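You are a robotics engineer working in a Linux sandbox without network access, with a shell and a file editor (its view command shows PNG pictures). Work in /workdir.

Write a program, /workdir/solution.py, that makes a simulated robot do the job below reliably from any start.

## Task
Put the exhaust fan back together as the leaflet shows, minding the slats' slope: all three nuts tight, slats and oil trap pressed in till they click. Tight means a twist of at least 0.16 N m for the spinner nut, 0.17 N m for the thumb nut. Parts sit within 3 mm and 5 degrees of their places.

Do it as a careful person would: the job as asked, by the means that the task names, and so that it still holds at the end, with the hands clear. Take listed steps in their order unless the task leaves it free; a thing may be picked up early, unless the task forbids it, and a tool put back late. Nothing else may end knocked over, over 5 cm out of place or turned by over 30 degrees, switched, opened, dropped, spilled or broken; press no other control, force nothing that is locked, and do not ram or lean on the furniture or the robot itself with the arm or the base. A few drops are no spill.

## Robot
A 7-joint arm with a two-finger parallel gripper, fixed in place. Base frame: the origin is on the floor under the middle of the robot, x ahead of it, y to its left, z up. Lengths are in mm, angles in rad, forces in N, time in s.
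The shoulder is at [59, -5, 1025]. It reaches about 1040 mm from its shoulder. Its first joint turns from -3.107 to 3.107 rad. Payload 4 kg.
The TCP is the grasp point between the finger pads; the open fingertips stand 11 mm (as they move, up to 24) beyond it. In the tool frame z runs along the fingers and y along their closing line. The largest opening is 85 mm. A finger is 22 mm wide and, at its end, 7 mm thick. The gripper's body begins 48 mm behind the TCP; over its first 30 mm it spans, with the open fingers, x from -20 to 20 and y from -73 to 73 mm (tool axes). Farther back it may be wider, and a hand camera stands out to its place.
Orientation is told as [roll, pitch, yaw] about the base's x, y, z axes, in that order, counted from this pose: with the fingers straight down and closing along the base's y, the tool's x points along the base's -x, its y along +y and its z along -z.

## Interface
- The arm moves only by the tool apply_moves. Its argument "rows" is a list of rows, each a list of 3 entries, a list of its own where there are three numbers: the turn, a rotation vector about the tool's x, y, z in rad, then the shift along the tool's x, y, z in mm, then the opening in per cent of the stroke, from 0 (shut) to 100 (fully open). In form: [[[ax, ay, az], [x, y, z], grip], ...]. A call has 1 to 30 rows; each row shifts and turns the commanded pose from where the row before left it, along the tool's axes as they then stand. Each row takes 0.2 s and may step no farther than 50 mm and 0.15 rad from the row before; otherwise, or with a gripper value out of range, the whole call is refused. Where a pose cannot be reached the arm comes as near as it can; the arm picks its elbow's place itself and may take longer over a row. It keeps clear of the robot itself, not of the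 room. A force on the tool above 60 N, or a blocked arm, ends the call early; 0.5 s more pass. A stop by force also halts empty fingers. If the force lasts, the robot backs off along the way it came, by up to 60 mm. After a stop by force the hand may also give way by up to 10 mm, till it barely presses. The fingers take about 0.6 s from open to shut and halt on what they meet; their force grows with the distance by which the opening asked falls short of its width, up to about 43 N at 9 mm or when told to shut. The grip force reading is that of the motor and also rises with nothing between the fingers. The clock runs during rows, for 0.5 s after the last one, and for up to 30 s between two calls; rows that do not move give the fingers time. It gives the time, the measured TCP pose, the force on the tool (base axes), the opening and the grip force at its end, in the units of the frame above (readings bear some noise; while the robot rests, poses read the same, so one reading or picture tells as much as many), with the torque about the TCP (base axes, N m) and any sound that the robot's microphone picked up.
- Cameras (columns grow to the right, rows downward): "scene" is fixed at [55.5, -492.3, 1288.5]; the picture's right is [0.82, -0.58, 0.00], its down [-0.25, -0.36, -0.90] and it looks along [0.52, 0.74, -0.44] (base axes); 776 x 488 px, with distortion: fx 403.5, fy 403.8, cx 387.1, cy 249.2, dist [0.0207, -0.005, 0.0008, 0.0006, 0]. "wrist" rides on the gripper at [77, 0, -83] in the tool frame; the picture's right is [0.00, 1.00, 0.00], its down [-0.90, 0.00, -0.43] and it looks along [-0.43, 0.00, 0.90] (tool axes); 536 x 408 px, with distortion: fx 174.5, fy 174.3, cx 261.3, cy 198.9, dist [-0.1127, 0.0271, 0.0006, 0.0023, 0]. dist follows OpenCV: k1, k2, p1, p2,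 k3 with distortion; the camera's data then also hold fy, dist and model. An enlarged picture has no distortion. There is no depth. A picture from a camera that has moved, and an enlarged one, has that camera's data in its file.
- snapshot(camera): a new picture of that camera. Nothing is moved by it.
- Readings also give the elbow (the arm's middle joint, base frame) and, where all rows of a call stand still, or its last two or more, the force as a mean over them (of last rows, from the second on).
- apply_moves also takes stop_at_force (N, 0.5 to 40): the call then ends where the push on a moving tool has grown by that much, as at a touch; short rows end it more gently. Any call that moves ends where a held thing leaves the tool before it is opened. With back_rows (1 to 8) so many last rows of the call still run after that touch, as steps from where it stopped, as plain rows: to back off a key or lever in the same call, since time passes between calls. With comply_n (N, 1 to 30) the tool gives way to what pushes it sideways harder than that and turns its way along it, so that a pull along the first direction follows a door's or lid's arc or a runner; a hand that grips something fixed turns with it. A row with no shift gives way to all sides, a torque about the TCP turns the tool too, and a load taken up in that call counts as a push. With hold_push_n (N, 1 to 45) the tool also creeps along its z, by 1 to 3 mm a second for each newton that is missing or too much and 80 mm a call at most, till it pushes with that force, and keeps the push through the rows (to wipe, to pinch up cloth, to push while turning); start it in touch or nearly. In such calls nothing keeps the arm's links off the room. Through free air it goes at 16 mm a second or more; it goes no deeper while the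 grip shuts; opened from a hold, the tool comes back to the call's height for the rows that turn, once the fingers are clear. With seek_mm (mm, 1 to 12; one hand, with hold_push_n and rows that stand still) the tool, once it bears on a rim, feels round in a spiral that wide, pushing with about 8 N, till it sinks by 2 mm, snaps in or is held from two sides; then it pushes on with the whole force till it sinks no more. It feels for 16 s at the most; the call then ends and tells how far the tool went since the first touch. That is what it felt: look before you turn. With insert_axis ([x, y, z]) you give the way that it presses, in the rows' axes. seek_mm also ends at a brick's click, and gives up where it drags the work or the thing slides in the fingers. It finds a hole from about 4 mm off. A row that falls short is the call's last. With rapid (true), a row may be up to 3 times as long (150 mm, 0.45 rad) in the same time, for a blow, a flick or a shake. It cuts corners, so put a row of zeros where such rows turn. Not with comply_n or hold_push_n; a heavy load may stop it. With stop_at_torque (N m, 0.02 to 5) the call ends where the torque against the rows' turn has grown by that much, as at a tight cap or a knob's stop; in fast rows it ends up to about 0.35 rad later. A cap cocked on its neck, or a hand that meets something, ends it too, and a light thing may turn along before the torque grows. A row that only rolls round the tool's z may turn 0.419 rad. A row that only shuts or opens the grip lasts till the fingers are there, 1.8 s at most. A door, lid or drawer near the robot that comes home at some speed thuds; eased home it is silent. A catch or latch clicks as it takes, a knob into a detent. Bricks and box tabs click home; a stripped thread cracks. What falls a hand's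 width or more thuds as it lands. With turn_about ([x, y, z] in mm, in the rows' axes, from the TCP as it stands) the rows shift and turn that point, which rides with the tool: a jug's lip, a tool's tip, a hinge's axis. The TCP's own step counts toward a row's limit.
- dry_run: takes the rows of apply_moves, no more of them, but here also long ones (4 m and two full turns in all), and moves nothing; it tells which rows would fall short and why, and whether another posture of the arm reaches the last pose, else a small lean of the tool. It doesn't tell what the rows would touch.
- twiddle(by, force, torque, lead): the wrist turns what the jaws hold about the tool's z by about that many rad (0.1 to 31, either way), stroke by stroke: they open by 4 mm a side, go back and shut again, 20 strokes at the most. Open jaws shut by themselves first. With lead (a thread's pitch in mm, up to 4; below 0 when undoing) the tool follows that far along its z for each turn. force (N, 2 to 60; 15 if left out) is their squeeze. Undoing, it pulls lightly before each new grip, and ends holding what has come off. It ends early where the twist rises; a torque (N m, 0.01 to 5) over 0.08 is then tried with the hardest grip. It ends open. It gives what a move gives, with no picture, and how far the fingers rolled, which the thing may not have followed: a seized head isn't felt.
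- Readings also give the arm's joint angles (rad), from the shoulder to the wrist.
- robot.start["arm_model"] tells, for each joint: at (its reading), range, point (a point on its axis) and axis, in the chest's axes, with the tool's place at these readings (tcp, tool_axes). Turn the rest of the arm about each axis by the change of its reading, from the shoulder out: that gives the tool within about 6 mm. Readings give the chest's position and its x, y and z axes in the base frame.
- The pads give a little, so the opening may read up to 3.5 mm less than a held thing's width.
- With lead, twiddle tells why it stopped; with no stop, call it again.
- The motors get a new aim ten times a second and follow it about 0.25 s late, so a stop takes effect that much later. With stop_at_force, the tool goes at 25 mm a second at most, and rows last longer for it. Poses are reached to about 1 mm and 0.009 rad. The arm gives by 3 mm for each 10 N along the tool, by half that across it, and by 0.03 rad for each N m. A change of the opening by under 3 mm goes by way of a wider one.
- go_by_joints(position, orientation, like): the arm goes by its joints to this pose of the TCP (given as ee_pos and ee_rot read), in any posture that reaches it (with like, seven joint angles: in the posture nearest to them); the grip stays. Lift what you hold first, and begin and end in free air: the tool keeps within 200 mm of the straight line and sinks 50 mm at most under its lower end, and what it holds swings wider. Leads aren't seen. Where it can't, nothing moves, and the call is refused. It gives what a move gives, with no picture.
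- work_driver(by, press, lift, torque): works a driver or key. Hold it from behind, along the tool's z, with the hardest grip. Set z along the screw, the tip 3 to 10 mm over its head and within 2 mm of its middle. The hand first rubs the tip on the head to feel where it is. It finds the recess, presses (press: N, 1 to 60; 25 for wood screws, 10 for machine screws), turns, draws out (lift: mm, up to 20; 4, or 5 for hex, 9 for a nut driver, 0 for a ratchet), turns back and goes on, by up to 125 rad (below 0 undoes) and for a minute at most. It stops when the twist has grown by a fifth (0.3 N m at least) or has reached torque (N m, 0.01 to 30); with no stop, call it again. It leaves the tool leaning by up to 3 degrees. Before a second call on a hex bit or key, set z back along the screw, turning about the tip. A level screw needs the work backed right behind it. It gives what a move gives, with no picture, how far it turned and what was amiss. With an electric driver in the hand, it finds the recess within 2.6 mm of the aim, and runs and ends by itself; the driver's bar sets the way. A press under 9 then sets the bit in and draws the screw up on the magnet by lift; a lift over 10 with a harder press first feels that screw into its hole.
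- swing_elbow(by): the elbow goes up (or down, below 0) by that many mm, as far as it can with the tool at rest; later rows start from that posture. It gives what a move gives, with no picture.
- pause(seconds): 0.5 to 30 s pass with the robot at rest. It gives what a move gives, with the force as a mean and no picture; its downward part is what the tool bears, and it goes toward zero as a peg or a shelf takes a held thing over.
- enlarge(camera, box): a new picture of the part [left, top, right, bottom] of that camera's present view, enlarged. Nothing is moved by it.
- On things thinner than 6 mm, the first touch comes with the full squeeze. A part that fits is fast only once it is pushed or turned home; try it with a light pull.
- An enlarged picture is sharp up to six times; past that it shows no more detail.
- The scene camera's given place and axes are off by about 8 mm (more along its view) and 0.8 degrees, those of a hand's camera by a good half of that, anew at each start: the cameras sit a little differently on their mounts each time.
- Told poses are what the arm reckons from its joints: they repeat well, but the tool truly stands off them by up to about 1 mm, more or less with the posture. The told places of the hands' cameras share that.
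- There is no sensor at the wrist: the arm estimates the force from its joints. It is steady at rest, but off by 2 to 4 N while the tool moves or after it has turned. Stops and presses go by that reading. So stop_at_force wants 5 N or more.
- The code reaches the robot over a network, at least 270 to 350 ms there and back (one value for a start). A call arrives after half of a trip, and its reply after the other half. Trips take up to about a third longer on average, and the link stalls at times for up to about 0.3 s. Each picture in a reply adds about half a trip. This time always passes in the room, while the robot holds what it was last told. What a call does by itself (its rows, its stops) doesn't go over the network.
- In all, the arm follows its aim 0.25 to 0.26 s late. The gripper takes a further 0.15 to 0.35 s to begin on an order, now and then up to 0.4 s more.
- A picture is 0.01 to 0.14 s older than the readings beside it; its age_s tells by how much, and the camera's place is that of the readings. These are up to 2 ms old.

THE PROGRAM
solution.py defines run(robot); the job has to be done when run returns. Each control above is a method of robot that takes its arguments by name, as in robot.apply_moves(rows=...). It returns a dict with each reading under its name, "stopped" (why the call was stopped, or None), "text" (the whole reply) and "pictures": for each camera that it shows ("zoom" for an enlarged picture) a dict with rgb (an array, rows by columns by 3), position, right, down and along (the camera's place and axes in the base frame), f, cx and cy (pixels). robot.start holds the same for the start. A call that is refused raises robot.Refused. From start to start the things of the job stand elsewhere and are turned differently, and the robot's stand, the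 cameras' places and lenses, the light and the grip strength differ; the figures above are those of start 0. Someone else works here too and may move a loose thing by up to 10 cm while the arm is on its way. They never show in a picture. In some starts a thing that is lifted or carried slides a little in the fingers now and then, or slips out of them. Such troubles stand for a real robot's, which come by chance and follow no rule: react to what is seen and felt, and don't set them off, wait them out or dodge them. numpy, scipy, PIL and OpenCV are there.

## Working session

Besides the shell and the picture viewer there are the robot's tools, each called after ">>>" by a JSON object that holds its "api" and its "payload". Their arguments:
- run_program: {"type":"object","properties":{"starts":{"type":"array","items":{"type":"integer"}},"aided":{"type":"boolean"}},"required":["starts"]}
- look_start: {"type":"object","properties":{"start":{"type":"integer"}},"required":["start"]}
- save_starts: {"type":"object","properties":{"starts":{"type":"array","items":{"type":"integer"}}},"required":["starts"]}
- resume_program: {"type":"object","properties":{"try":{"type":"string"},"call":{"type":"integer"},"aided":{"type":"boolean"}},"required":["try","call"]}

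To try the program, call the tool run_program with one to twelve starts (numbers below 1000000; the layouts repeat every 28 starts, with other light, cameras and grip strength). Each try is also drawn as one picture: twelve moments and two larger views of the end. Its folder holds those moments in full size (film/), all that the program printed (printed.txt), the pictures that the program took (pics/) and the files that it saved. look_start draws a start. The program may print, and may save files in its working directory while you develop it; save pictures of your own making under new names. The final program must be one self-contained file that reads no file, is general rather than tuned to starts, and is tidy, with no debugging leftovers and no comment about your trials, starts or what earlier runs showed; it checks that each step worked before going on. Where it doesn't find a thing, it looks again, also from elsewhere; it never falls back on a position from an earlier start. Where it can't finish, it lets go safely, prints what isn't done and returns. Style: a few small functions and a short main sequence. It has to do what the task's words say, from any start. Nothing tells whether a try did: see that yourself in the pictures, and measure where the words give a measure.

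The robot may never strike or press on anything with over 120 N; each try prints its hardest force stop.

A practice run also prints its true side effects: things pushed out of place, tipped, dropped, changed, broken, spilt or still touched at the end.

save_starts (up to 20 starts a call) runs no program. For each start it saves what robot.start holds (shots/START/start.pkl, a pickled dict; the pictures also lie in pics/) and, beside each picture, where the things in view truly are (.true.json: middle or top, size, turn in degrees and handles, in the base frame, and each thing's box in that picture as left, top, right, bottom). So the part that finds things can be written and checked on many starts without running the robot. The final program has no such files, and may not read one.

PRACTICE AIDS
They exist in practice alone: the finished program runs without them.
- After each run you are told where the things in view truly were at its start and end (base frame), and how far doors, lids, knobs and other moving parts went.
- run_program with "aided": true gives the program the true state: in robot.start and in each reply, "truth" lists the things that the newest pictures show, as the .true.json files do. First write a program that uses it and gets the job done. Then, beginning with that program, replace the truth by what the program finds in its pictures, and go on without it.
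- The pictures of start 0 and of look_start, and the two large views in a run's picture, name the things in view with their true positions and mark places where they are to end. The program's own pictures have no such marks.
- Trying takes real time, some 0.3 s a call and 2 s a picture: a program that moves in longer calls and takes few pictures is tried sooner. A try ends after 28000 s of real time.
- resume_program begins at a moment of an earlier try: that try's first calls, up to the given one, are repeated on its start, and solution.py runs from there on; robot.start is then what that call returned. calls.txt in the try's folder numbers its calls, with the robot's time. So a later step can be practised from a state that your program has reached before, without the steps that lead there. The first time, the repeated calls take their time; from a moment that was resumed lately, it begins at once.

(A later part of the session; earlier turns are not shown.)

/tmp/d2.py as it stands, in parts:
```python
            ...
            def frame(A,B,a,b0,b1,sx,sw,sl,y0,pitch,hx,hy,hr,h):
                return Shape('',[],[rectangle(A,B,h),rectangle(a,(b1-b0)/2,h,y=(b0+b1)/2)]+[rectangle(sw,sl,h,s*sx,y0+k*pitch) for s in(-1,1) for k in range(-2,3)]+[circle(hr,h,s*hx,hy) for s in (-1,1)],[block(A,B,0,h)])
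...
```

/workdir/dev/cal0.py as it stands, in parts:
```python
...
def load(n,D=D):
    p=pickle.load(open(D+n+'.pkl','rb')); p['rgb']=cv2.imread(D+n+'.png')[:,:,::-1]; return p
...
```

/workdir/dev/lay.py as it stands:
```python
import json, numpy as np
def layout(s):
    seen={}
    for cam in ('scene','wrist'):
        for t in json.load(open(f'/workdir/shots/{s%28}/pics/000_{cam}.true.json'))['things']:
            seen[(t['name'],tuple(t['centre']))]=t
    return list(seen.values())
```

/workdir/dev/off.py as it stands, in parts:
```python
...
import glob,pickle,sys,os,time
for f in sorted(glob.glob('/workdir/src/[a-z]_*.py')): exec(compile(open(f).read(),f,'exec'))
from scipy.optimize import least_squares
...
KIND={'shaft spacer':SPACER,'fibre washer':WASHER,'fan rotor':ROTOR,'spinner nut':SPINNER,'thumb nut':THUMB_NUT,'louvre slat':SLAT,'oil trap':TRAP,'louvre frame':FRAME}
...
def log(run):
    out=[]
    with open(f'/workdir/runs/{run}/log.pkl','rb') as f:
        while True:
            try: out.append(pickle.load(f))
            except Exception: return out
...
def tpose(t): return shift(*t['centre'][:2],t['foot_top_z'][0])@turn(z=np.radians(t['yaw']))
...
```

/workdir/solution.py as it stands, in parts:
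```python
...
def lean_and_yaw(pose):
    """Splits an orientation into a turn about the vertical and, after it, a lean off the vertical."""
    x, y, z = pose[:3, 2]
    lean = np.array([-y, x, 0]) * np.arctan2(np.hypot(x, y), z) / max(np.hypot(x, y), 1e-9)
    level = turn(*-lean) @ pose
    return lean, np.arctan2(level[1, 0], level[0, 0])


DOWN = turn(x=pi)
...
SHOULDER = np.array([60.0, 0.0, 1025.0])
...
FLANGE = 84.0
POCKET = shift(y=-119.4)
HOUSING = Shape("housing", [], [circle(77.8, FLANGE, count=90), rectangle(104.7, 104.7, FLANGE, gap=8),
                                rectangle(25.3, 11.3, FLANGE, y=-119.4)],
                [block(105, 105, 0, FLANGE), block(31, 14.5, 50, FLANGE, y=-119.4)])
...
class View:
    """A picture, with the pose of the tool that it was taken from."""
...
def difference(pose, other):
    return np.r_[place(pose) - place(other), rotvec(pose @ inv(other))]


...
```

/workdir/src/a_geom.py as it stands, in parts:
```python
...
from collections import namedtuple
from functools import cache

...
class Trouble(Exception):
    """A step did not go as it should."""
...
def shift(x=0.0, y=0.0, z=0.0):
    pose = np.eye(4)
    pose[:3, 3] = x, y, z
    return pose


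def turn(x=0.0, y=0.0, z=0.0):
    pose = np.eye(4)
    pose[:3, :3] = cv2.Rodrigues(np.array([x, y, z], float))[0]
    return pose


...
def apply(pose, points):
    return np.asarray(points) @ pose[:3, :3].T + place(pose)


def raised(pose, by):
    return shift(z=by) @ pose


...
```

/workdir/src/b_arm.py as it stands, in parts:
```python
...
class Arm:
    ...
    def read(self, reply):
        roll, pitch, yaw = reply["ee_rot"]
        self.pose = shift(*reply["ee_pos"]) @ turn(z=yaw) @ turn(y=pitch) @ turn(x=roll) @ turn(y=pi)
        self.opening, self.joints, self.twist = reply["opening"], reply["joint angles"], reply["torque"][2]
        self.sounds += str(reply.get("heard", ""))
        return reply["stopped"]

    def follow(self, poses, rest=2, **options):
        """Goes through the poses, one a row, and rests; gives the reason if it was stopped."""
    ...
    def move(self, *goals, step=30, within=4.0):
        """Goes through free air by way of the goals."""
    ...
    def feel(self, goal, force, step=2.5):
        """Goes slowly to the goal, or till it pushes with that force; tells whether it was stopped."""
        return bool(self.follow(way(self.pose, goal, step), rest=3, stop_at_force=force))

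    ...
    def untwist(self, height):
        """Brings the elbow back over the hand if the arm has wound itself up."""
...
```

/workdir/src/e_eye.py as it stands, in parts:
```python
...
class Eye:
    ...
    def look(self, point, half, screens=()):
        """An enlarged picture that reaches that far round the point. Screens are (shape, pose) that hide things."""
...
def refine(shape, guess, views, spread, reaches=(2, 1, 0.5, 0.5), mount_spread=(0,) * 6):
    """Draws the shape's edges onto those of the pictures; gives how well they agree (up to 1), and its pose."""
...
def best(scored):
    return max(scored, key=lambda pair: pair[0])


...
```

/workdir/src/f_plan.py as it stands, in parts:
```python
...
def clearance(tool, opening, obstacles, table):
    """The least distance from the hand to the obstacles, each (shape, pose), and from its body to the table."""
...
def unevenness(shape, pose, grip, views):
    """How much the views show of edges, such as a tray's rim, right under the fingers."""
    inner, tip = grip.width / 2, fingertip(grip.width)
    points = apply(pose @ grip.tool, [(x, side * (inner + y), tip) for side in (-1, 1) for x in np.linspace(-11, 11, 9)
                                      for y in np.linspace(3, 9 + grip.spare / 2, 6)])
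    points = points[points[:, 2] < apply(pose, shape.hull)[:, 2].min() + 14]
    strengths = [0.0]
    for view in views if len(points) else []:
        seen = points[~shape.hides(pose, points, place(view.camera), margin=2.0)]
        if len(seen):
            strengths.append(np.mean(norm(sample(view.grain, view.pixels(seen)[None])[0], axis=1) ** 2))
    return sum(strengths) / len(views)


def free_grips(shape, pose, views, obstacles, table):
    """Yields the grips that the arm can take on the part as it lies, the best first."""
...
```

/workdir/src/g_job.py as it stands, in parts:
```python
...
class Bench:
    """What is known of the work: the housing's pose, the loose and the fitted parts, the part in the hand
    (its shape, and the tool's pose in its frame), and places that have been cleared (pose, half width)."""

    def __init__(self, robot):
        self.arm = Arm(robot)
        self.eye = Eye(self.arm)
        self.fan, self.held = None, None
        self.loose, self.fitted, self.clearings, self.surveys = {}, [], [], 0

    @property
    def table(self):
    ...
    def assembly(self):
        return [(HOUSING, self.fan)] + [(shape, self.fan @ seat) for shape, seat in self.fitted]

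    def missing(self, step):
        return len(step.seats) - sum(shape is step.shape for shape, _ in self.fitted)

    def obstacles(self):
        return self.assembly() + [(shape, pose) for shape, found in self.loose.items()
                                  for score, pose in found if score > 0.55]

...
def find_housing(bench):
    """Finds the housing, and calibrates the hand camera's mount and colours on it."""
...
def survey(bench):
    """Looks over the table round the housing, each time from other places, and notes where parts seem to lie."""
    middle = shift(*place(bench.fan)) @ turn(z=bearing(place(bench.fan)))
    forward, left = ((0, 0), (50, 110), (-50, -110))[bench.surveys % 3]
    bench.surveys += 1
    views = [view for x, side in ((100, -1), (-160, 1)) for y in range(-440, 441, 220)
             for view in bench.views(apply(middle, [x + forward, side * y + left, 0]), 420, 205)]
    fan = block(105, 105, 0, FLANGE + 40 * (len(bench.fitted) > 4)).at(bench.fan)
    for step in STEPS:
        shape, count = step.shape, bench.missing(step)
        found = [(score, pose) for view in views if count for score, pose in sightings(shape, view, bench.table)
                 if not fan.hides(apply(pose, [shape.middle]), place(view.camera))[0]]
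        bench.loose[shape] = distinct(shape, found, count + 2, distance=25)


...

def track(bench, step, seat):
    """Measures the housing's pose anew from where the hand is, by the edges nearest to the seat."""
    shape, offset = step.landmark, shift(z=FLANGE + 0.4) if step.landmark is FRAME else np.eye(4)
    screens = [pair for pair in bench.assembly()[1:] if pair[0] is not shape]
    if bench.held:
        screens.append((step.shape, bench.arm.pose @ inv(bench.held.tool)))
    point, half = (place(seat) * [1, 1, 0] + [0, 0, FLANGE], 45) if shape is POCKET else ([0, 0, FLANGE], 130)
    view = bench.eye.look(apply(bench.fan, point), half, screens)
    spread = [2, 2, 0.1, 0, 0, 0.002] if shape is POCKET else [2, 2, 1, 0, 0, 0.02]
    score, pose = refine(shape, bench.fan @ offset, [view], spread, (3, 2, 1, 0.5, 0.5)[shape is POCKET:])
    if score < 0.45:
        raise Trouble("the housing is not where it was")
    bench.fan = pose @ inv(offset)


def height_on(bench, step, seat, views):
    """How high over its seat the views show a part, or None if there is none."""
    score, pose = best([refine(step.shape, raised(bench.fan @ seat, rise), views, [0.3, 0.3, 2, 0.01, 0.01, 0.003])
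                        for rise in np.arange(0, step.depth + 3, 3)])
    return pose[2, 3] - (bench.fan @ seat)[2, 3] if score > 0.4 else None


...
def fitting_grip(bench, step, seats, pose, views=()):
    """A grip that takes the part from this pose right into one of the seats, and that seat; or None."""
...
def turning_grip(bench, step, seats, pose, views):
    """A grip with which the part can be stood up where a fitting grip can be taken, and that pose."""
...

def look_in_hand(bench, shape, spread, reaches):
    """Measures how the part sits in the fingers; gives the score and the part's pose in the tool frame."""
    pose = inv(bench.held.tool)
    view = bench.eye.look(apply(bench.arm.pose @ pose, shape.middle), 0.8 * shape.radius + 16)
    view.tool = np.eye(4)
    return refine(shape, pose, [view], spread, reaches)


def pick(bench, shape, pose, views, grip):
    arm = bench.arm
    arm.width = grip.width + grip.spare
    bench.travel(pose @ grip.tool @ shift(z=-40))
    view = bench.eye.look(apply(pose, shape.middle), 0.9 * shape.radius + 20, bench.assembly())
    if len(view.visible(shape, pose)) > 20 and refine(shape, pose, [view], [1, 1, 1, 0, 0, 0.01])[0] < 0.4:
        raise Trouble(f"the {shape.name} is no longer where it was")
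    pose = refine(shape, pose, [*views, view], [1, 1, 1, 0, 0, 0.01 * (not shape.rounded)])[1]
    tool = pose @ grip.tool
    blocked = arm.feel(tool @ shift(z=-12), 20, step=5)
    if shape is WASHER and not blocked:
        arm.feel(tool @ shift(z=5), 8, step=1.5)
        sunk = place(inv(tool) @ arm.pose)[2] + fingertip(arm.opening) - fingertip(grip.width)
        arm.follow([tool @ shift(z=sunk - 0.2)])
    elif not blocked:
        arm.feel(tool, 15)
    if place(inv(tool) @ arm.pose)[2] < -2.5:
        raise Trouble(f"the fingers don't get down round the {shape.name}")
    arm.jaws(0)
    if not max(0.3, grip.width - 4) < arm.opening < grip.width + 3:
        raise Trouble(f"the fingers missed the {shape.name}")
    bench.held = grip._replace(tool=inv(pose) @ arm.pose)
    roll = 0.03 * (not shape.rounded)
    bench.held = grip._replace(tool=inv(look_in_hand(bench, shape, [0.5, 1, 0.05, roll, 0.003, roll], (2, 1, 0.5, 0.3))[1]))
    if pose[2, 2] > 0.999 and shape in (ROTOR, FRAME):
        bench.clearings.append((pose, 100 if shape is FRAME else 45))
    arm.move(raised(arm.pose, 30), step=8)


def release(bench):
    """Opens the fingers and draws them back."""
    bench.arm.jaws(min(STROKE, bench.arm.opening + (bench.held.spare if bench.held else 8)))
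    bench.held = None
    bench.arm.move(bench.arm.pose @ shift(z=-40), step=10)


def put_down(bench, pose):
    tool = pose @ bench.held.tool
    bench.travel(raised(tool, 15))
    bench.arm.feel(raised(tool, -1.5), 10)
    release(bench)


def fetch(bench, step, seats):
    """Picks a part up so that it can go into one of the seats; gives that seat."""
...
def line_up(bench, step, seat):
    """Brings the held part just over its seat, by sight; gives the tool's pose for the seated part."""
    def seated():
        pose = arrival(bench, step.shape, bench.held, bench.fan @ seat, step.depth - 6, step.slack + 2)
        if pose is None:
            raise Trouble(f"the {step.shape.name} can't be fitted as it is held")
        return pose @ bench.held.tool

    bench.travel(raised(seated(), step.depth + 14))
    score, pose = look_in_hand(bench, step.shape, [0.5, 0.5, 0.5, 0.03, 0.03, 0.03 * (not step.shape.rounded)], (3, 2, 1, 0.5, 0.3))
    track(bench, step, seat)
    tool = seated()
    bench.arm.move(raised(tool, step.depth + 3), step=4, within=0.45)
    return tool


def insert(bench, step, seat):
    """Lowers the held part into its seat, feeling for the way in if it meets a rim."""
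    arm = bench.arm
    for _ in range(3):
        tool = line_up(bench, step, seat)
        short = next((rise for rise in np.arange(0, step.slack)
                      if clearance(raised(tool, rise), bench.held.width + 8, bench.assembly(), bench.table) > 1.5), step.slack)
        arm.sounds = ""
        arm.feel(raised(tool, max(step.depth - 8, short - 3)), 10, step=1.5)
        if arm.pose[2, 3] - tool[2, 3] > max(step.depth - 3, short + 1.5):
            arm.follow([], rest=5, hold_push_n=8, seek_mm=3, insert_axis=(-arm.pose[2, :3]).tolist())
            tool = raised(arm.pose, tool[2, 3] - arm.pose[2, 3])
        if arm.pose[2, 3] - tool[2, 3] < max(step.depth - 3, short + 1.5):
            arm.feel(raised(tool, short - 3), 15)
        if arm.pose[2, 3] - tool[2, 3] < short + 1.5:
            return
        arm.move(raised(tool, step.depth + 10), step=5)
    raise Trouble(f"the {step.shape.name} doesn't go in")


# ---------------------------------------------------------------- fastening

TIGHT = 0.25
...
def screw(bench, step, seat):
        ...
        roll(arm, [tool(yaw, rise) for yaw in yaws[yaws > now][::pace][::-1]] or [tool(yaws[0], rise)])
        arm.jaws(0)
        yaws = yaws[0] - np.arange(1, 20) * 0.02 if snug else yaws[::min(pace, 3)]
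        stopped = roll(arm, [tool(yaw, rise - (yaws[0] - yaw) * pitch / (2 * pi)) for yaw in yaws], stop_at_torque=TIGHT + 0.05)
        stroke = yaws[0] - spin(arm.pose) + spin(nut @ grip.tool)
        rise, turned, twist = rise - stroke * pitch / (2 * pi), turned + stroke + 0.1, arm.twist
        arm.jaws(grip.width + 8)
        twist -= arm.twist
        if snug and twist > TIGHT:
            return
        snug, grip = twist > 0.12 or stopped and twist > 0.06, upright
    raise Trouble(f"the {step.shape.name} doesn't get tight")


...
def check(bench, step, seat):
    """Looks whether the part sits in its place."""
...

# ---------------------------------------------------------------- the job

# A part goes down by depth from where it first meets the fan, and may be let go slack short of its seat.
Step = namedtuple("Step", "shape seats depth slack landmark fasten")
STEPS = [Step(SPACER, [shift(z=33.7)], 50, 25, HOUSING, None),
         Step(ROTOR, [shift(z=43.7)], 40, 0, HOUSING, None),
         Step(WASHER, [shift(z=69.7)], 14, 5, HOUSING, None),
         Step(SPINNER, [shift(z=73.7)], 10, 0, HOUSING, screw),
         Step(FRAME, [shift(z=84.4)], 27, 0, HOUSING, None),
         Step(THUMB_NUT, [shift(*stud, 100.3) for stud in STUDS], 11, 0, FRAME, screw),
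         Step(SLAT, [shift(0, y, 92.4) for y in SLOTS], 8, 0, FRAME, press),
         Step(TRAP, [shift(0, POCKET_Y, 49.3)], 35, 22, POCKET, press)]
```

View /workdir/start0/pics/000_scene.png

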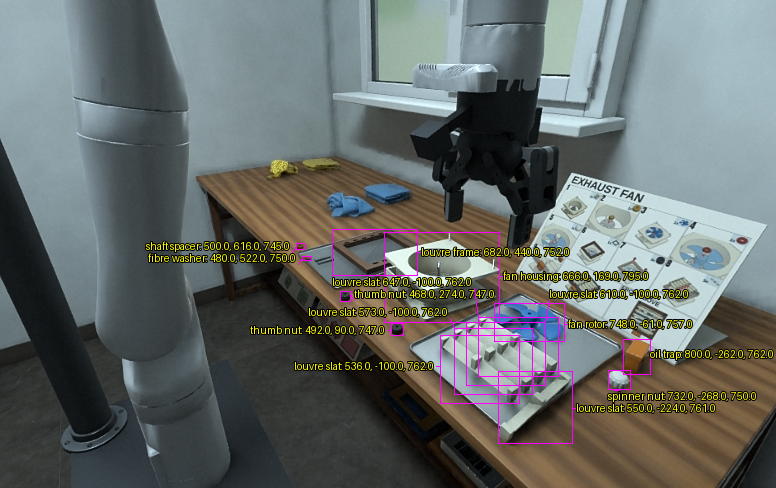

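```bash
cd /workdir && python3 - <<'E'
import re
p='src/g_job.py'; s=open(p).read()

s=s.replace('''    """What is known of the work: the housing's pose, the loose and the fitted parts, the part in the hand
    (its shape, and the tool's pose in its frame), and places that have been cleared (pose, half width)."""
''','''    """What is known of the work: the housing's pose, the loose and the fitted parts, the grip on the part in the
    hand with how that looked and where it came from, and places that have been cleared (pose, half width)."""
''').replace("self.fan, self.held = None, None\n","self.fan = self.held = self.looked = self.source = None\n")

a=s.index("def track("); b=s.index("def height_on(")
s=s[:a]+'''def track(bench, shape, views=(), reaches=(3, 2, 1, 0.5, 0.5)):
    """Measures the fan's pose anew by the edges of the housing, its pocket or the frame."""
    offset = shift(z=FLANGE + 0.4) if shape is FRAME else np.eye(4)
    screens = [pair for pair in bench.assembly()[1:] if pair[0] is not shape]
    if bench.held:
        screens.append((bench.source[0], bench.arm.pose @ inv(bench.held.tool)))
    y, half, spread = (POCKET_Y, 45, [2, 2, 0.1, 0, 0, 0.002]) if shape is POCKET else (0, 130, [3, 3, 0.1, 0, 0, 0.03])
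    views = views or [bench.eye.look(apply(bench.fan, [0, y, FLANGE]), half, screens)]
    score, pose = refine(shape, bench.fan @ offset, views, spread, reaches[shape is POCKET:])
    if score < 0.4:
        raise Trouble("the housing is not where it was")
    bench.fan = pose @ inv(offset)


'''+s[b:]

a=s.index("def look_in_hand("); b=s.index("def pick(")
s=s[:a]+'''def look_in_hand(bench, shape, pose):
    """A picture of the held part, with the tool frame for its base."""
    view = bench.eye.look(apply(bench.arm.pose @ pose, shape.middle), 0.8 * shape.radius + 16)
    view.tool = np.eye(4)
    return [view]


def slid(shape, pose, views, reaches):
    """Fits the held part with the freedom that it has between the pads."""
    return refine(shape, pose, views, [3, 0.5, 3, 0.01, 0.1, 0.01 * (not shape.rounded)], reaches)


def mind_slip(bench, shape):
    """Looks whether the part still sits in the fingers as it did, and allows for how it has slid."""
    if bench.arm.opening < bench.held.width - 5:
        bench.held = None
        raise Trouble(f"the {shape.name} has slipped out of the fingers")
    views = look_in_hand(bench, shape, bench.looked)
    unmoved = refine(shape, bench.looked, views, [0.1, 0.1, 0.1, 0.002, 0.002, 0.002], (0.5, 0.3))[0]
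    score, pose = best([slid(shape, raised(bench.looked, by), views, (4, 3, 2, 1, 0.5, 0.3)) for by in (0, 3, 6)])
    if score > unmoved + 0.08:
        bench.held, bench.looked = bench.held._replace(tool=bench.held.tool @ bench.looked @ inv(pose)), pose
    if max(score, unmoved) < 0.3:
        raise Trouble(f"the {shape.name} sits askew in the fingers")


'''+s[b:]

s=s.replace('''    bench.held = grip._replace(tool=inv(pose) @ arm.pose)
    roll = 0.03 * (not shape.rounded)
    bench.held = grip._replace(tool=inv(look_in_hand(bench, shape, [0.5, 1, 0.05, roll, 0.003, roll], (2, 1, 0.5, 0.3))[1]))
''','''    views, roll = look_in_hand(bench, shape, inv(arm.pose) @ pose), 0.03 * (not shape.rounded)
    held = refine(shape, inv(arm.pose) @ pose, views, [0.5, 1, 0.05, roll, 0.003, roll], (2, 1, 0.5, 0.3))[1]
    bench.held, bench.source = grip._replace(tool=inv(held)), (shape, pose)
    bench.looked = slid(shape, held, views, (0.5, 0.3))[1]
''')

s=s.replace('''    score, pose = look_in_hand(bench, step.shape, [0.5, 0.5, 0.5, 0.03, 0.03, 0.03 * (not step.shape.rounded)], (3, 2, 1, 0.5, 0.3))
    track(bench, step, seat)
''','''    mind_slip(bench, step.shape)
    track(bench, step.landmark)
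''')

a=s.index("def insert("); b=s.index("# ---------------------------------------------------------------- fastening")
s=s[:a]+'''def insert(bench, step, seat):
    """Lowers the held part into its seat, feeling for the way in if it meets a rim."""
    arm = bench.arm
    for _ in range(3):
        tool = line_up(bench, step, seat)
        short = next((rise for rise in range(step.slack) if clearance(
            raised(tool, rise), bench.held.width + 8, bench.assembly(), bench.table) > 1.5), step.slack) + step.thread
        entered = max(step.depth - 3, short + 1.2)
        arm.sounds = ""
        arm.feel(raised(tool, max(step.depth - 8, short - 3)), 10, step=1.5)
        if arm.pose[2, 3] - tool[2, 3] > entered:
            arm.follow([], rest=5, hold_push_n=8, seek_mm=3, insert_axis=(-arm.pose[2, :3]).tolist())
            tool = raised(arm.pose, tool[2, 3] - arm.pose[2, 3])
        if short < arm.pose[2, 3] - tool[2, 3] < entered:
            arm.feel(raised(tool, short - 3), 15)
        if arm.pose[2, 3] - tool[2, 3] < short + 1.5:
            return
        arm.move(raised(tool, step.depth + 10), step=5)
    raise Trouble(f"the {step.shape.name} doesn't go in")


'''+s[b:]

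s=s.replace('''        if snug and twist > TIGHT:
            return
''','''        if snug and twist > TIGHT:
            return release(bench)
''')
s=s.replace('''    track(bench, step, seat)
    view = bench.eye.look(apply(bench.fan @ seat, step.shape.middle), 0.9 * step.shape.radius + 20)
''','''    track(bench, FRAME if step.shape is FRAME else step.landmark)
    view = bench.eye.look(apply(bench.fan @ seat, step.shape.middle), 0.9 * step.shape.radius + 20, bench.assembly()[:1])
''')
a=s.index("# ---------------------------------------------------------------- the job")
s=s[:a]+'''# ---------------------------------------------------------------- the job

# A part goes down by depth from where it first meets the fan. It may be let go slack short of its seat;
# a nut goes the last of the way on its thread.
Step = namedtuple("Step", "shape seats depth slack thread landmark fasten")
STEPS = [Step(SPACER, [shift(z=33.7)], 50, 25, 0, HOUSING, None),
         Step(ROTOR, [shift(z=43.7)], 40, 0, 0, HOUSING, None),
         Step(WASHER, [shift(z=69.7)], 14, 5, 0, HOUSING, None),
         Step(SPINNER, [shift(z=73.7)], 10, 0, 8, HOUSING, screw),
         Step(FRAME, [shift(z=84.4)], 27, 0, 0, HOUSING, None),
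         Step(THUMB_NUT, [shift(*stud, 100.3) for stud in STUDS], 11, 0, 6.5, FRAME, screw),
         Step(SLAT, [shift(0, y, 92.4) for y in SLOTS], 8, 0, 0, FRAME, press),
         Step(TRAP, [shift(0, POCKET_Y, 49.3)], 35, 22, 0, POCKET, press)]


def free_hand(bench):
    """Lays a part that is still held back where it came from, and draws the hand back."""
    if bench.held and bench.arm.opening > 1:
        put_down(bench, bench.source[1])
    else:
        release(bench)


def has_arrived(bench, step, seat):
    """Looks the fan over from above; tells whether a part is in the seat, or on its way down into it."""
    views = bench.views(apply(bench.fan, [0, 0, FLANGE]), 240, 145, [(0, 0.3), (0, -0.3)])
    for landmark in (FRAME, HOUSING):
        with suppress(Trouble):
            track(bench, landmark, views, (12, 8, 6, 4, 3, 2, 1, 0.5))
    views = bench.views(apply(bench.fan @ seat, step.shape.middle), 220, 0.9 * step.shape.radius + 30,
                        [(0, -0.4), (0, 0.4)], screens=bench.assembly()[:1])
    return height_on(bench, step, seat, views) is not None


def install(bench, step):
    """Fits a part into one of the step's free seats, and tries again after a trouble."""
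    seat = None
    for _ in range(6):
        try:
            bench.arm.untwist(SHOULDER[2] + 80)
            if seat is None or not has_arrived(bench, step, seat):
                seat = fetch(bench, step, bench.free_seats(step))
                insert(bench, step, seat)
            if step.fasten:
                step.fasten(bench, step, seat)
            elif bench.held:
                release(bench)
            check(bench, step, seat)
            return bench.fitted.append((step.shape, seat))
        except Trouble as trouble:
            print(f"Trouble: {trouble}.")
            with suppress(Trouble):
                free_hand(bench)
    raise Trouble(f"the {step.shape.name} could not be fitted")


def run(robot):
    bench = Bench(robot)
    try:
        find_housing(bench)
        for step in STEPS:
            while bench.free_seats(step):
                install(bench, step)
        print("The fan is together.")
    except (Trouble, robot.Refused) as trouble:
        undone = ", ".join(f"{len(bench.free_seats(step))} {step.shape.name}" for step in STEPS if bench.free_seats(step))
        print(f"Stopped: {trouble}. Not fitted: {undone}.")
    with suppress(Trouble, robot.Refused):
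        if bench.held:
            free_hand(bench)
        bench.arm.move(raised(bench.arm.pose, 100))
'''
s=s.replace('''    def missing(self, step):
        return len(step.seats) - sum(shape is step.shape for shape, _ in self.fitted)
''','''    def free_seats(self, step):
        return [seat for seat in step.seats if all(seat is not taken for _, taken in self.fitted)]
''').replace("bench.missing(step)","len(bench.free_seats(step))")
open(p,'w').write(s)
p='src/a_geom.py'; s=open(p).read()
s=s.replace("from functools import cache","from contextlib import suppress\nfrom functools import cache")
open(p,'w').write(s)
E
cat > dev/t_plan.py <<'E'
exec(open('/workdir/dev/off.py').read())
import json
def fake(s):
    L=layout(s); b=Bench.__new__(Bench); b.loose={}; b.fitted=[]; b.clearings=[]; b.held=None
    h=[t for t in L if t['name']=='fan housing'][0]
    b.fan=shift(*h['centre'][:2],740)@turn(z=np.radians(h['yaw']))@shift(y=14.5)
    for t in L:
        if t['name'] in KIND:
            P=tpose(t); P[2,3]=max(P[2,3],740)
            b.loose.setdefault(KIND[t['name']],[]).append((0.8,P))
    return b
for s in map(int,sys.argv[1:]):
    b=fake(s); out=[]
    for step in STEPS:
        while b.free_seats(step):
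            t0=time.process_time()
            if not b.loose.get(step.shape): out.append(step.shape.name[:4]+' unseen'); b.fitted.append((step.shape,b.free_seats(step)[0])); continue
            P=b.loose[step.shape].pop()[1]
            c=fitting_grip(b,step,b.free_seats(step),P)
            if step.shape in (ROTOR,FRAME): b.clearings.append((P,100 if step.shape is FRAME else 45))
            if c is None:
                try: turning_grip(b,step,b.free_seats(step),P,[]); r='TURN'
                except Trouble: r='FAIL'
                out.append(f'{step.shape.name[:4]} {r} n{len(free_grips(step.shape,P,[],b.obstacles(),740))} {time.process_time()-t0:.0f}s'); b.fitted.append((step.shape,b.free_seats(step)[0]))
            else:
                g,seat=c; dt=time.process_time()-t0
                out.append(f'{step.shape.name[:4]} {np.arccos(-g.tool[2,2]):.1f}'+(f'/{g.width:.0f}' if not step.shape.rounded else '')+(f' {dt:.0f}s' if dt>3 else '')); b.fitted.append((step.shape,seat))
    print(s,' | '.join(out),flush=True)
E
sed -i 's|return sum(strengths) / len(views)|return sum(strengths) / max(len(views), 1)|' src/f_plan.py
(python3 dev/t_plan.py $(seq 0 13) > /tmp/a.txt 2>&1 & python3 dev/t_plan.py $(seq 14 27) > /tmp/b.txt 2>&1; wait; cat /tmp/a.txt /tmp/b.txt)
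```

```text
0 spac 0.1 | roto 0.0 | wash 0.0 | spin 0.0 | fram 0.0/22 | thum 0.2 | thum 0.0 | slat 0.3/12 | slat 0.3/12 | slat 0.3/12 | slat 0.2/12 | slat 0.3/12 | oil  0.3/27
1 spac 0.0 | roto 0.1 | wash 0.0 | spin 0.4 | fram 0.0/27 | thum 0.2 | thum 0.1 | slat 0.3/12 | slat 0.3/12 | slat 0.3/12 | slat 0.0/20 | slat 0.3/12 | oil  0.2/27
2 spac 0.5 | roto 0.0 | wash 0.0 | spin 0.0 | fram 0.1/27 | thum 0.0 | thum 0.0 | slat 0.0/20 | slat 0.0/20 | slat 0.0/20 | slat 0.0/20 | slat 0.3/12 | oil  0.1/56
3 spac 0.1 | roto 0.0 | wash 0.0 | spin 0.4 | fram 0.0/27 | thum 0.1 | thum 0.0 | slat 0.0/20 | slat 0.3/12 | slat 0.3/12 | slat 0.3/12 | slat TURN n2 0s | oil  0.1/27
4 spac 0.4 | roto 0.0 | wash 0.0 | spin 0.0 | fram 0.0/27 | thum 0.1 | thum 0.0 | slat 0.3/12 | slat 0.2/12 | slat 0.2/12 | slat 0.2/12 | slat 0.2/12 | oil  0.0/56
5 spac 0.1 | roto 0.0 | wash 0.0 | spin 0.2 | fram FAIL n18 0s | thum 0.4 | thum 0.0 | slat 0.0/20 | slat 0.0/20 | slat 0.0/20 | slat 0.0/20 | slat 0.3/12 | oil  0.3/56
6 spac 0.0 | roto 0.0 | wash 0.0 | spin 0.1 | fram 0.0/27 | thum 0.1 | thum 0.0 | slat 0.3/12 | slat 0.3/12 | slat 0.0/20 | slat 0.0/20 | slat 0.0/20 | oil  0.0/27
7 spac 0.0 | roto 0.0 | wash 0.0 | spin 0.0 | fram 0.0/27 | thum 0.1 | thum 0.0 | slat 0.3/12 | slat 0.2/12 | slat 0.2/12 | slat 0.3/12 | slat 0.0/20 | oil  0.0/27
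8 spac 0.0 | roto 0.0 | wash 0.0 | spin 0.1 | fram 0.0/27 | thum 0.2 | thum 0.1 | slat 0.3/12 | slat 0.3/12 | slat 0.3/12 | slat 0.2/12 | slat 0.0/20 | oil  0.0/27
9 spac 0.0 | roto 0.0 | wash 0.0 | spin 0.1 | fram 0.0/27 | thum 0.1 | thum 0.2 | slat 0.3/12 | slat 0.2/12 | slat 0.2/12 | slat 0.2/12 | slat 0.2/12 | oil  0.0/27
10 spac 0.0 | roto 0.0 | wash 0.0 | spin 0.0 | fram 0.0/22 | thum 0.0 | thum 0.0 | slat 0.2/12 | slat 0.2/12 | slat 0.2/12 | slat 0.0/20 | slat 0.0/20 | oil  0.0/56
11 spac 0.0 | roto 0.0 | wash 0.4 | spin 0.0 | fram 0.0/22 | thum 0.0 | thum 0.0 | slat 0.3/12 | slat 0.3/12 | slat 0.2/12 | slat 0.2/12 | slat 0.2/12 | oil  0.1/27
12 spac 0.0 | roto 0.0 | wash 0.0 | spin 0.0 | fram 0.0/27 | thum 0.1 | thum 0.0 | slat 0.3/12 | slat 0.3/12 | slat 0.3/12 | slat 0.3/12 | slat 0.2/12 | oil  0.4/27
13 spac 0.0 | roto 0.0 | wash 0.0 | spin 0.1 | fram 0.0/27 | thum 0.0 | thum 0.0 | slat 0.3/12 | slat 0.3/12 | slat 0.3/12 | slat 0.3/12 | slat 0.2/12 | oil  0.0/27
14 spac 0.0 | roto 0.2 | wash 0.0 | spin 0.5 | fram 0.1/27 | thum TURN n100 4s | thum 0.3 | slat 0.3/12 | slat 0.3/12 | slat 0.3/12 | slat 0.3/12 | slat 0.3/12 | oil  TURN n5 0s
15 spac 0.0 | roto 0.0 | wash 0.0 | spin 0.0 | fram 0.0/22 | thum 0.3 | thum 0.1 | slat 0.3/12 | slat 0.3/12 | slat 0.2/12 | slat 0.2/12 | slat 0.2/12 | oil  0.0/27
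16 spac 0.0 | roto 0.0 | wash 0.0 | spin 0.2 | fram 0.0/27 | thum 0.3 | thum 0.1 | slat 0.0/20 | slat 0.0/20 | slat FAIL n0 0s | slat 0.3/12 | slat 0.2/12 | oil  0.0/27
17 spac 0.0 | roto 0.0 | wash 0.0 | spin 0.0 | fram 0.0/27 | thum 0.0 | thum 0.0 | slat 0.3/12 | slat 0.3/12 | slat 0.3/12 | slat 0.3/12 | slat 0.0/20 | oil  0.8/27
18 spac 0.0 | roto 0.0 | wash 0.0 | spin 0.2 | fram 0.0/22 | thum 0.2 | thum 0.0 | slat 0.3/12 | slat 0.3/12 | slat 0.2/20 | slat 0.3/12 | slat 0.2/12 | oil  0.0/27
19 spac 0.0 | roto 0.2 | wash 0.0 | spin 0.6 | fram 0.1/22 | thum FAIL n0 0s | thum 0.2 | slat 0.3/12 | slat 0.3/12 | slat 0.3/12 | slat 0.3/12 | slat 0.2/12 | oil  0.1/27
20 spac 0.0 | roto 0.1 | wash 0.0 | spin 0.4 | fram 0.1/27 | thum 0.2 | thum TURN n112 5s | slat 0.3/12 | slat 0.3/12 | slat 0.3/12 | slat 0.3/12 | slat 0.3/12 | oil  0.5/56
21 spac 0.2 | roto 0.0 | wash 0.0 | spin 0.2 | fram 0.0/22 | thum 0.0 | thum 0.0 | slat 0.0/20 | slat 0.0/20 | slat 0.0/20 | slat 0.0/20 | slat 0.0/20 | oil  TURN n5 0s
22 spac 0.0 | roto 0.0 | wash 0.0 | spin 0.0 | fram 0.0/22 | thum 0.0 | thum 0.1 | slat 0.3/12 | slat 0.3/12 | slat 0.3/12 | slat 0.3/12 | slat 0.0/20 | oil  0.1/27
23 spac 0.2 | roto 0.0 | wash 0.0 | spin 0.0 | fram 0.0/27 | thum 0.0 | thum 0.0 | slat 0.0/20 | slat 0.2/12 | slat 0.2/12 | slat 0.2/12 | slat 0.0/20 | oil  0.0/27
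24 spac 0.0 | roto 0.0 | wash 0.0 | spin 0.0 | fram 0.0/27 | thum 0.0 | thum 0.0 | slat 0.3/12 | slat 0.3/12 | slat 0.0/20 | slat 0.2/12 | slat 0.0/20 | oil  0.0/27
25 spac 0.0 | roto 0.0 | wash unseen | spin 0.0 | fram 0.0/27 | thum 0.2 | thum 0.2 | slat 0.3/12 | slat 0.3/12 | slat 0.3/12 | slat 0.2/12 | slat 0.2/12 | oil  0.3/27
26 spac 0.0 | roto 0.0 | wash 0.3 | spin 0.1 | fram 0.0/27 | thum 0.1 | thum 0.0 | slat 0.3/12 | slat 0.3/12 | slat 0.2/12 | slat 0.2/12 | slat 0.2/12 | oil  0.0/27
27 spac 0.0 | roto 0.2 | wash 0.0 | spin 0.3 | fram 0.0/27 | thum 0.2 | thum 0.1 | slat 0.3/12 | slat 0.3/12 | slat 0.3/12 | slat 0.3/12 | slat 0.3/12 | oil  0.6/27
```

```bash
cd /workdir && df -h . | tail -1; du -sh runs; ls runs/015_start0 runs/015_start0/pics | head -90 | tr '\n' ' '; head -5 runs/015_start0/calls.txt | cut -c1-200; python3 - <<'E'
exec(open('/workdir/dev/off.py').read())
L=log('015_start0')
for i in (1,2,3): print(L[i][0],list(L[i][2].keys()),list(L[i][2]['pictures'].keys()))
im=L[2][2]['pictures']['zoom']['rgb']
f=sorted(glob.glob('/workdir/runs/015_start0/pics/*zoom*.png'))
print(f[:3]); print(np.abs(cv2.imread(f[0])[:,:,::-1].astype(int)-im).max())
print(L[2][2]['truth'][:2])
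E
```

```text
/dev/vda        252G  2.6G   79G   4% /
1.2G	runs
runs/015_start0: cal.pkl cal0.pkl cal1.pkl cal2.pkl cal3.pkl cal4.pkl cal5.pkl calls.txt film film.png log.pkl p0_0.pkl p0_1.pkl p0_2.pkl p10_0.pkl p10_2.pkl p11_0.pkl p11_2.pkl p12_0.pkl p12_2.pkl p13_0.pkl p13_2.pkl p14_0.pkl p14_1.pkl p14_2.pkl p15_0.pkl p15_1.pkl p15_2.pkl p16_0.pkl p16_2.pkl p1_0.pkl p1_2.pkl p3_0.pkl p3_1.pkl p3_2.pkl p4_0.pkl p4_2.pkl p6_0.pkl p6_2.pkl p7_0.pkl p7_1.pkl p7_2.pkl pics printed.txt solution.py sv0.pkl sv1.pkl sv2.pkl sv3.pkl sv4.pkl sv5.pkl sv6.pkl sv7.pkl sv8.pkl sv9.pkl things.pkl wide.pkl  runs/015_start0/pics: 000_scene.json 000_scene.png 000_wrist.json 000_wrist.png 003_zoom.json 003_zoom.png 005_zoom.json 005_zoom.png 008_zoom.json 008_zoom.png 010_zoom.json 010_zoom.png 013_zoom.json 013_zoom.png 016_zoom.json 016_zoom.png 018_zoom.json 018_zoom.png 021_zoom.json 021_zoom.png 023_zoom.json 023_zoom.png 026_zoom.json 026_zoom.png 028_zoom.json 028_zoom.png 031_zoom.json 031_zoom.png 033_zoom.json 033_zoom.png 1 5.9 s apply_moves
2 6.2 s enlarge
3 10.4 s apply_moves
4 10.7 s enlarge
5 13.5 s apply_moves
apply_moves ['stopped', 'text', 't', 'ee_pos', 'ee_rot', 'wrist_force', 'mean force', 'torque', 'opening', 'finger_force', 'joint angles', 'elbow', "joints allow a turn about the tool's z of", 'chest position', 'chest axes', 'truth', 'pictures'] []
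enlarge ['stopped', 'text', '1.21 times; it has an f, cx and cy of its own', 'truth', 'pictures'] ['zoom']
apply_moves ['stopped', 'text', 't', 'ee_pos', 'ee_rot', 'wrist_force', 'mean force', 'torque', 'opening', 'finger_force', 'joint angles', 'elbow', "joints allow a turn about the tool's z of", 'chest position', 'chest axes', 'truth', 'pictures'] []
['/workdir/runs/015_start0/pics/003_zoom.png', '/workdir/runs/015_start0/pics/005_zoom.png', '/workdir/runs/015_start0/pics/008_zoom.png']
0
[{'name': 'fan housing', 'centre': [666.0, 169.0, 795.0], 'size': [210.0, 239.0, 111.0], 'yaw': -98.0, 'tilt': 0, 'foot_top_z': [740.0, 851.0]}, {'name': 'shaft spacer', 'centre': [500.0, 616.0, 745.0], 'size': [22.0, 22.0, 10.0], 'yaw': -166.0, 'tilt': 0, 'foot_top_z': [740.0, 750.0]}]
```

```bash
cd /workdir && cat > dev/trace.py <<'E'


# ---- dev tracing
import pickle, time, traceback
np.set_printoptions(precision=2, suppress=True, linewidth=200)
_STD = {'text','t','ee_pos','ee_rot','wrist_force','torque','opening','finger_force','joint angles','elbow','chest position','chest axes','truth','pictures','mean force'}
class _T: depth=0; stack=[]; rec=None; out=None; fits=None; bench=None
def _say(*a):
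    print(f'{_T.rec.n:4d} {_T.rec.t:6.1f}', '  '*len(_T.stack)+' '.join(str(x) for x in a), file=_T.out, flush=True)
class _Rec:
    def __init__(s, robot):
        s.r = robot; s.start = robot.start; s.Refused = robot.Refused; s.f = open('log.pkl', 'wb'); s.n = 0; s.t=0; s.truth=[]
        pickle.dump(('start', {}, robot.start), s.f)
    def __getattr__(s, name):
        def call(**kw):
            r = getattr(s.r, name)(**kw); s.n += 1; s.t=r.get('t',s.t)
            pickle.dump((name, kw, r), s.f); s.f.flush()
            if name=='enlarge': s.truth=r.get('truth',[])
            else:
                ex=[l[:150] for l in r['text'].split('\n') if l.split(':')[0] not in _STD and not l.startswith('joints allow')]
                _say('.',name[:5],len(kw.get('rows',[])),{k[-6:]:np.round(v,2).tolist() for k,v in kw.items() if k not in('rows','insert_axis')} or '',r.get('ee_pos'),'F',r.get('mean force') or r.get('wrist_force'),'Tz',r.get('torque',[0,0,0])[2],'op',r.get('opening'),ex or '')
            return r
        return call
def _fmt(x):
    if isinstance(x,Grip): return f'Grip(w{x.width:.0f} lean{np.arccos(-x.tool[2,2].clip(-1,1)):.2f})'
    if isinstance(x,Step): return x.shape.name
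    if isinstance(x,Shape): return x.name
    if isinstance(x,np.ndarray) and x.shape==(4,4):
        l,y=lean_and_yaw(x if x[2,2]>-0.3 else x@DOWN); return f'<{x[0,3]:.2f} {x[1,3]:.2f} {x[2,3]:.2f} y{np.degrees(y):.1f} l{np.degrees(norm(l)):.1f}>'
    if isinstance(x,(list,tuple)): return '['+' '.join(_fmt(v) for v in x[:7])+']'
    if isinstance(x,View): return f'v{x.n}'
    if isinstance(x,Bench): return ''
    if isinstance(x,(float,np.floating)): return f'{x:.2f}'
    return str(x)
def _wrap(name, args=True):
    f=globals()[name]
    def g(*a,**k):
        if a and isinstance(a[0],Bench): _T.bench=a[0]
        if args: _say('>',name,*[_fmt(x) for x in a if not isinstance(x,list)])
        if name=='install': _save()
        _T.stack.append(name); c=time.process_time()
        try: r=f(*a,**k)
        except Trouble as e:
            _T.stack.pop()
            if not getattr(e,'said',0): _say('!!',name,e); e.said=1
            raise
        _T.stack.pop(); c=time.process_time()-c
        if r is not None or c>3: _say('<',name,_fmt(r),f'cpu{c:.0f}' if c>3 else '')
        if name in('check','identify','line_up'):
            sh=a[0] if name=='identify' else a[1].shape
            _say('  truth',[(t['centre'],t['yaw'],t['tilt']) for t in _T.rec.truth if sh.name in t['name'] or name!='identify' and 'housing' in t['name']])
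        if name=='survey':
            for sh,v in a[0].loose.items(): _say('  loose',sh.name,_fmt(v))
        return r
    globals()[name]=g
def _save():
    b=_T.bench; idx=lambda sh,seat:[(i,j) for i,st in enumerate(STEPS) for j,x in enumerate(st.seats) if x is seat][0]
    pickle.dump(dict(fan=b.fan,loose={k.name:v for k,v in b.loose.items()},fitted=[idx(*p) for p in b.fitted],clearings=b.clearings,surveys=b.surveys,
        eye={k:v for k,v in vars(b.eye).items() if k!='arm'},width=b.arm.width),open(f'state{_T.rec.n}.pkl','wb'))
_vi=View.__init__
def _vinit(s,*a,**k): _vi(s,*a,**k); s.n=_T.rec.n
View.__init__=_vinit
_refine=refine
def refine(shape,guess,views,*a,**k):
    r=_refine(shape,guess,views,*a,**k)
    pickle.dump((_T.rec.n,tuple(_T.stack),shape.name,guess,r,[(v.n,v.tool) for v in views],views[0].eye.mount),_T.fits); _T.fits.flush()
    if _T.stack[-1] not in('identify','height_on','find_housing') or len(a)>2:
        d=difference(r[1],guess); _say('~',shape.name,_fmt(views),f'{r[0]:.2f}',d[:3],np.degrees(d[3:]))
    return r
for _n in 'find_housing survey inspect locate track pick release put_down fetch line_up insert screw press check install free_hand has_arrived mind_slip'.split():
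    if _n in globals(): _wrap(_n)
for _n in 'identify fitting_grip turning_grip height_on'.split():
    if _n in globals(): _wrap(_n,False)
_run=run
def run(robot):
    _T.out=open('trace.txt','w'); _T.fits=open('fits.pkl','wb'); _T.rec=_Rec(robot); t0=time.time()
    if _STATES and robot.start['t']>0:
        import base64
        st=min((pickle.loads(base64.b64decode(x)) for x in _STATES),key=lambda x:norm(np.array(x['pos'])-robot.start['ee_pos']))
        _T.rec.start=dict(robot.start,pictures={'wrist':st['eye']['lens']})
        def resume(b):
            vars(b.eye).update(st['eye']); b.fan=st['fan']; b.clearings=st['clearings']; b.surveys=st['surveys']; b.arm.width=st['width']
            b.loose={s.shape:st['loose'][s.shape.name] for s in STEPS if s.shape.name in st['loose']}; b.fitted=[(STEPS[i].shape,STEPS[i].seats[j]) for i,j in st['fitted']]
            b.eye.lens['rgb']=np.zeros((408,536,3))
        globals()['find_housing']=resume
    if _LIMIT:
        inst=install; n=[0]
        def limited(b,step):
            n[0]+=1
            if n[0]>_LIMIT: raise Trouble('dev limit')
            inst(b,step)
        globals()['install']=limited
    try: _run(_T.rec)
    except Exception: print(traceback.format_exc()[-700:])
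    print(f'sim {_T.rec.t:.0f} real {time.time()-t0:.0f} cpu {time.process_time():.0f} calls {_T.rec.n}')
E
cat > dev/mk.py <<'E'
"mk.py [limit=N] [run:call ...]  -> solution.py with tracing;  mk.py final -> plain"
import sys,glob,pickle,base64,re
src=''.join(open(f).read() for f in sorted(glob.glob('/workdir/src/[a-z]_*.py')))
src=re.sub(r'\n{4,}','\n\n\n',src)
if sys.argv[1:]!=['final']:
    states=[];limit=0
    for a in sys.argv[1:]:
        if a.startswith('limit='): limit=int(a[6:]); continue
        run,call=a.split(':'); st=pickle.load(open(f'/workdir/runs/{run}/state{call}.pkl','rb')); st['eye']['lens']={k:v for k,v in st['eye']['lens'].items() if k!='rgb'}
        f=open(f'/workdir/runs/{run}/log.pkl','rb')
        for i in range(int(call)+1):
            r=pickle.load(f)[2]
            if 'ee_pos' in r: st['pos']=r['ee_pos']; last=i
        print(run,'resume at call',last)
        states.append(base64.b64encode(pickle.dumps(st)).decode())
    src+=open('/workdir/dev/trace.py').read()+f'_STATES={states!r}\n_LIMIT={limit}\n'
open('/workdir/solution.py','w').write(src); compile(src,'s','exec')
E
python3 dev/mk.py && python3 -c "import solution"
```

```text
(no output)
```

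>>> {"api": "run_program", "payload": {"starts": [9,8,15], "aided": true}}

```text
start 9: the program ran to its end; ended at 268 s after 121 calls; force stops 0; side effects: fan spinner is still touched; picture: runs/016_start9/film.png
truly, at the start (base frame, mm): fan housing middle [611.0, 209.0, 795.0], turned -92.0 degrees; shaft spacer middle [512.0, 437.0, 749.0], turned -89.0 degrees; fan rotor middle [716.0, -76.0, 757.0], turned 175.0 degrees; fibre washer middle [478.0, 402.0, 746.0], turned -120.0 degrees; louvre frame middle [640.0, 490.0, 752.0], turned -90.0 degrees; spinner nut middle [757.0, -255.0, 750.0], turned -92.0 degrees; thumb nut middle [476.0, 650.0, 747.0], turned 122.0 degrees; thumb nut middle [445.0, 217.0, 747.0], turned 4.0 degrees; louvre slat middle [453.0, -60.0, 762.0], turned -90.0 degrees; louvre slat middle [403.0, -151.0, 758.0], turned -88.0 degrees; louvre slat middle [527.0, -60.0, 762.0], turned -90.0 degrees; louvre slat middle [564.0, -60.0, 762.0], turned -90.0 degrees; louvre slat middle [601.0, -60.0, 762.0], turned -90.0 degrees; oil trap middle [703.0, -229.0, 762.0], turned 103.0 degrees; rotor tray middle [605.0, -60.0, 745.0], turned -90.0 degrees
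truly, at the end (base frame, mm): fan housing middle [611.0, 209.0, 795.0], turned -92.0 degrees; fan rotor middle [625.0, 208.0, 797.0], turned -168.0 degrees; fibre washer middle [626.0, 209.0, 813.0], turned -146.0 degrees; louvre frame middle [640.0, 490.0, 752.0], turned -90.0 degrees; spinner nut middle [622.0, 209.0, 828.0], turned -69.0 degrees; thumb nut middle [476.0, 650.0, 747.0], turned 122.0 degrees; thumb nut middle [445.0, 217.0, 747.0], turned 4.0 degrees; louvre slat middle [453.0, -60.0, 762.0], turned -90.0 degrees; louvre slat middle [403.0, -151.0, 758.0], turned -88.0 degrees; louvre slat middle [527.0, -60.0, 762.0], turned -90.0 degrees; louvre slat middle [564.0, -60.0, 762.0], turned -90.0 degrees; louvre slat middle [601.0, -60.0, 762.0], turned -90.0 degrees; oil trap middle [703.0, -229.0, 762.0], turned 103.0 degrees; rotor tray middle [605.0, -60.0, 745.0], turned -90.0 degrees; frame tray middle [595.0, 490.0, 746.0], turned -90.0 degrees; fan leaflet middle [942.0, -40.0, 873.0], turned -90.0 degrees
Traceback (most recent call last):
  File "solution.py", line 1194, in run
    try: _run(_T.rec)
         ~~~~^^^^^^^^
  File "solution.py", line 1093, in run
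    install(bench, step)
    ~~~~~~~^^^^^^^^^^^^^
  File "solution.py", line 1143, in g
    try: r=f(*a,**k)
           ~^^^^^^^^
  File "solution.py", line 1075, in install
    step.fasten(bench, step, seat)
    ~~~~~~~~~~~^^^^^^^^^^^^^^^^^^^
  File "solution.py", line 979, in screw
    roll(arm, [tool(yaw, rise) for yaw in yaws[yaws > now][::pace][::-1]] or [tool(yaws[0], rise)])
                                                                                   ~~~~^^^
IndexError: index 0 is out of bounds for axis 0 with size 0

sim 268 real 345 cpu 28 calls 121

start 8: the program ran to its end; ended at 1843 s after 590 calls; force stops 0; side effects: none; picture: runs/016_start8/film.png
truly, at the start (base frame, mm): fan housing middle [672.0, 120.0, 795.0], turned -82.0 degrees; shaft spacer middle [472.0, 376.0, 749.0], turned -41.0 degrees; fan rotor middle [702.0, -121.0, 757.0], turned -90.0 degrees; fibre washer middle [436.0, 218.0, 742.0], turned -84.0 degrees; louvre frame middle [640.0, 390.0, 752.0], turned -90.0 degrees; spinner nut middle [709.0, -356.0, 750.0], turned 33.0 degrees; thumb nut middle [434.0, 89.0, 747.0], turned -31.0 degrees; thumb nut middle [503.0, 581.0, 747.0], turned 87.0 degrees; louvre slat middle [431.0, -212.0, 761.0], turned 87.0 degrees; louvre slat middle [490.0, -160.0, 762.0], turned -90.0 degrees; louvre slat middle [527.0, -160.0, 762.0], turned -90.0 degrees; louvre slat middle [564.0, -160.0, 762.0], turned -90.0 degrees; louvre slat middle [601.0, -160.0, 762.0], turned -90.0 degrees; oil trap middle [645.0, -305.0, 762.0], turned 0.0 degrees; rotor tray middle [605.0, -160.0, 745.0], turned -90.0 degrees
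truly, at the end (base frame, mm): fan housing middle [672.0, 123.0, 795.0], turned -87.0 degrees; fan rotor middle [687.0, 125.0, 797.0], turned -14.0 degrees; louvre frame middle [640.0, 390.0, 752.0], turned -90.0 degrees; spinner nut middle [686.0, 123.0, 825.0], turned 155.0 degrees; thumb nut middle [434.0, 89.0, 747.0], turned -31.0 degrees; thumb nut middle [503.0, 581.0, 747.0], turned 87.0 degrees; louvre slat middle [431.0, -212.0, 761.0], turned 87.0 degrees; louvre slat middle [490.0, -160.0, 762.0], turned -90.0 degrees; louvre slat middle [527.0, -160.0, 762.0], turned -90.0 degrees; louvre slat middle [564.0, -160.0, 762.0], turned -90.0 degrees; louvre slat middle [601.0, -160.0, 762.0], turned -90.0 degrees; oil trap middle [645.0, -305.0, 762.0], turned 0.0 degrees; frame tray middle [595.0, 390.0, 746.0], turned -90.0 degrees; rotor tray middle [605.0, -160.0, 745.0], turned -90.0 degrees
Trouble: the spinner nut doesn't get tight.
Trouble: the spinner nut doesn't get tight.
Trouble: the spinner nut doesn't get tight.
Trouble: the spinner nut doesn't get tight.
Trouble: the spinner nut doesn't get tight.
Trouble: the spinner nut doesn't get tight.
Stopped: the spinner nut could not be fitted. Not fitted: 1 spinner nut, 1 frame, 2 thumb nut, 5 slat, 1 oil trap.
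sim 1843 real 2005 cpu 25 calls 590

start 15: the program ran to its end; ended at 1220 s after 546 calls; force stops 0; side effects: none; picture: runs/016_start15/film.png
truly, at the start (base frame, mm): fan housing middle [685.0, 169.0, 795.0], turned -93.0 degrees; shaft spacer middle [468.0, 269.0, 745.0], turned 85.0 degrees; fan rotor middle [752.0, -70.0, 757.0], turned -90.0 degrees; fibre washer middle [534.0, 343.0, 746.0], turned -139.0 degrees; louvre frame middle [690.0, 440.0, 752.0], turned -90.0 degrees; spinner nut middle [597.0, -305.0, 750.0], turned 63.0 degrees; thumb nut middle [489.0, 187.0, 747.0], turned 156.0 degrees; thumb nut middle [510.0, 612.0, 747.0], turned -178.0 degrees; louvre slat middle [503.0, -110.0, 762.0], turned -90.0 degrees; louvre slat middle [540.0, -110.0, 762.0], turned -90.0 degrees; louvre slat middle [463.0, -124.0, 758.0], turned -88.0 degrees; louvre slat middle [614.0, -110.0, 762.0], turned -90.0 degrees; louvre slat middle [651.0, -110.0, 762.0], turned -90.0 degrees; oil trap middle [723.0, -197.0, 766.0], turned 0.0 degrees
truly, at the end (base frame, mm): fan housing middle [685.0, 169.0, 795.0], turned -93.0 degrees; fan rotor middle [702.0, 168.0, 797.0], turned -75.0 degrees; louvre frame middle [690.0, 440.0, 752.0], turned -90.0 degrees; spinner nut middle [597.0, -305.0, 750.0], turned 63.0 degrees; thumb nut middle [489.0, 187.0, 747.0], turned 156.0 degrees; thumb nut middle [510.0, 612.0, 747.0], turned -178.0 degrees; louvre slat middle [503.0, -110.0, 762.0], turned -90.0 degrees; louvre slat middle [540.0, -110.0, 762.0], turned -90.0 degrees; louvre slat middle [463.0, -124.0, 758.0], turned -88.0 degrees; louvre slat middle [614.0, -110.0, 762.0], turned -90.0 degrees; louvre slat middle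 [651.0, -110.0, 762.0], turned -90.0 degrees; oil trap middle [723.0, -197.0, 766.0], turned 0.0 degrees
Trouble: the arm was held up: stopped in row 19: the held thing left the tool; the commanded pose is now the measured one.
Trouble: no washer is to be seen.
Trouble: no washer is to be seen.
Trouble: no washer is to be seen.
Trouble: no washer is to be seen.
Trouble: no washer is to be seen.
Stopped: the washer could not be fitted. Not fitted: 1 washer, 1 spinner nut, 1 frame, 2 thumb nut, 5 slat, 1 oil trap.
sim 1220 real 1549 cpu 344 calls 546
```

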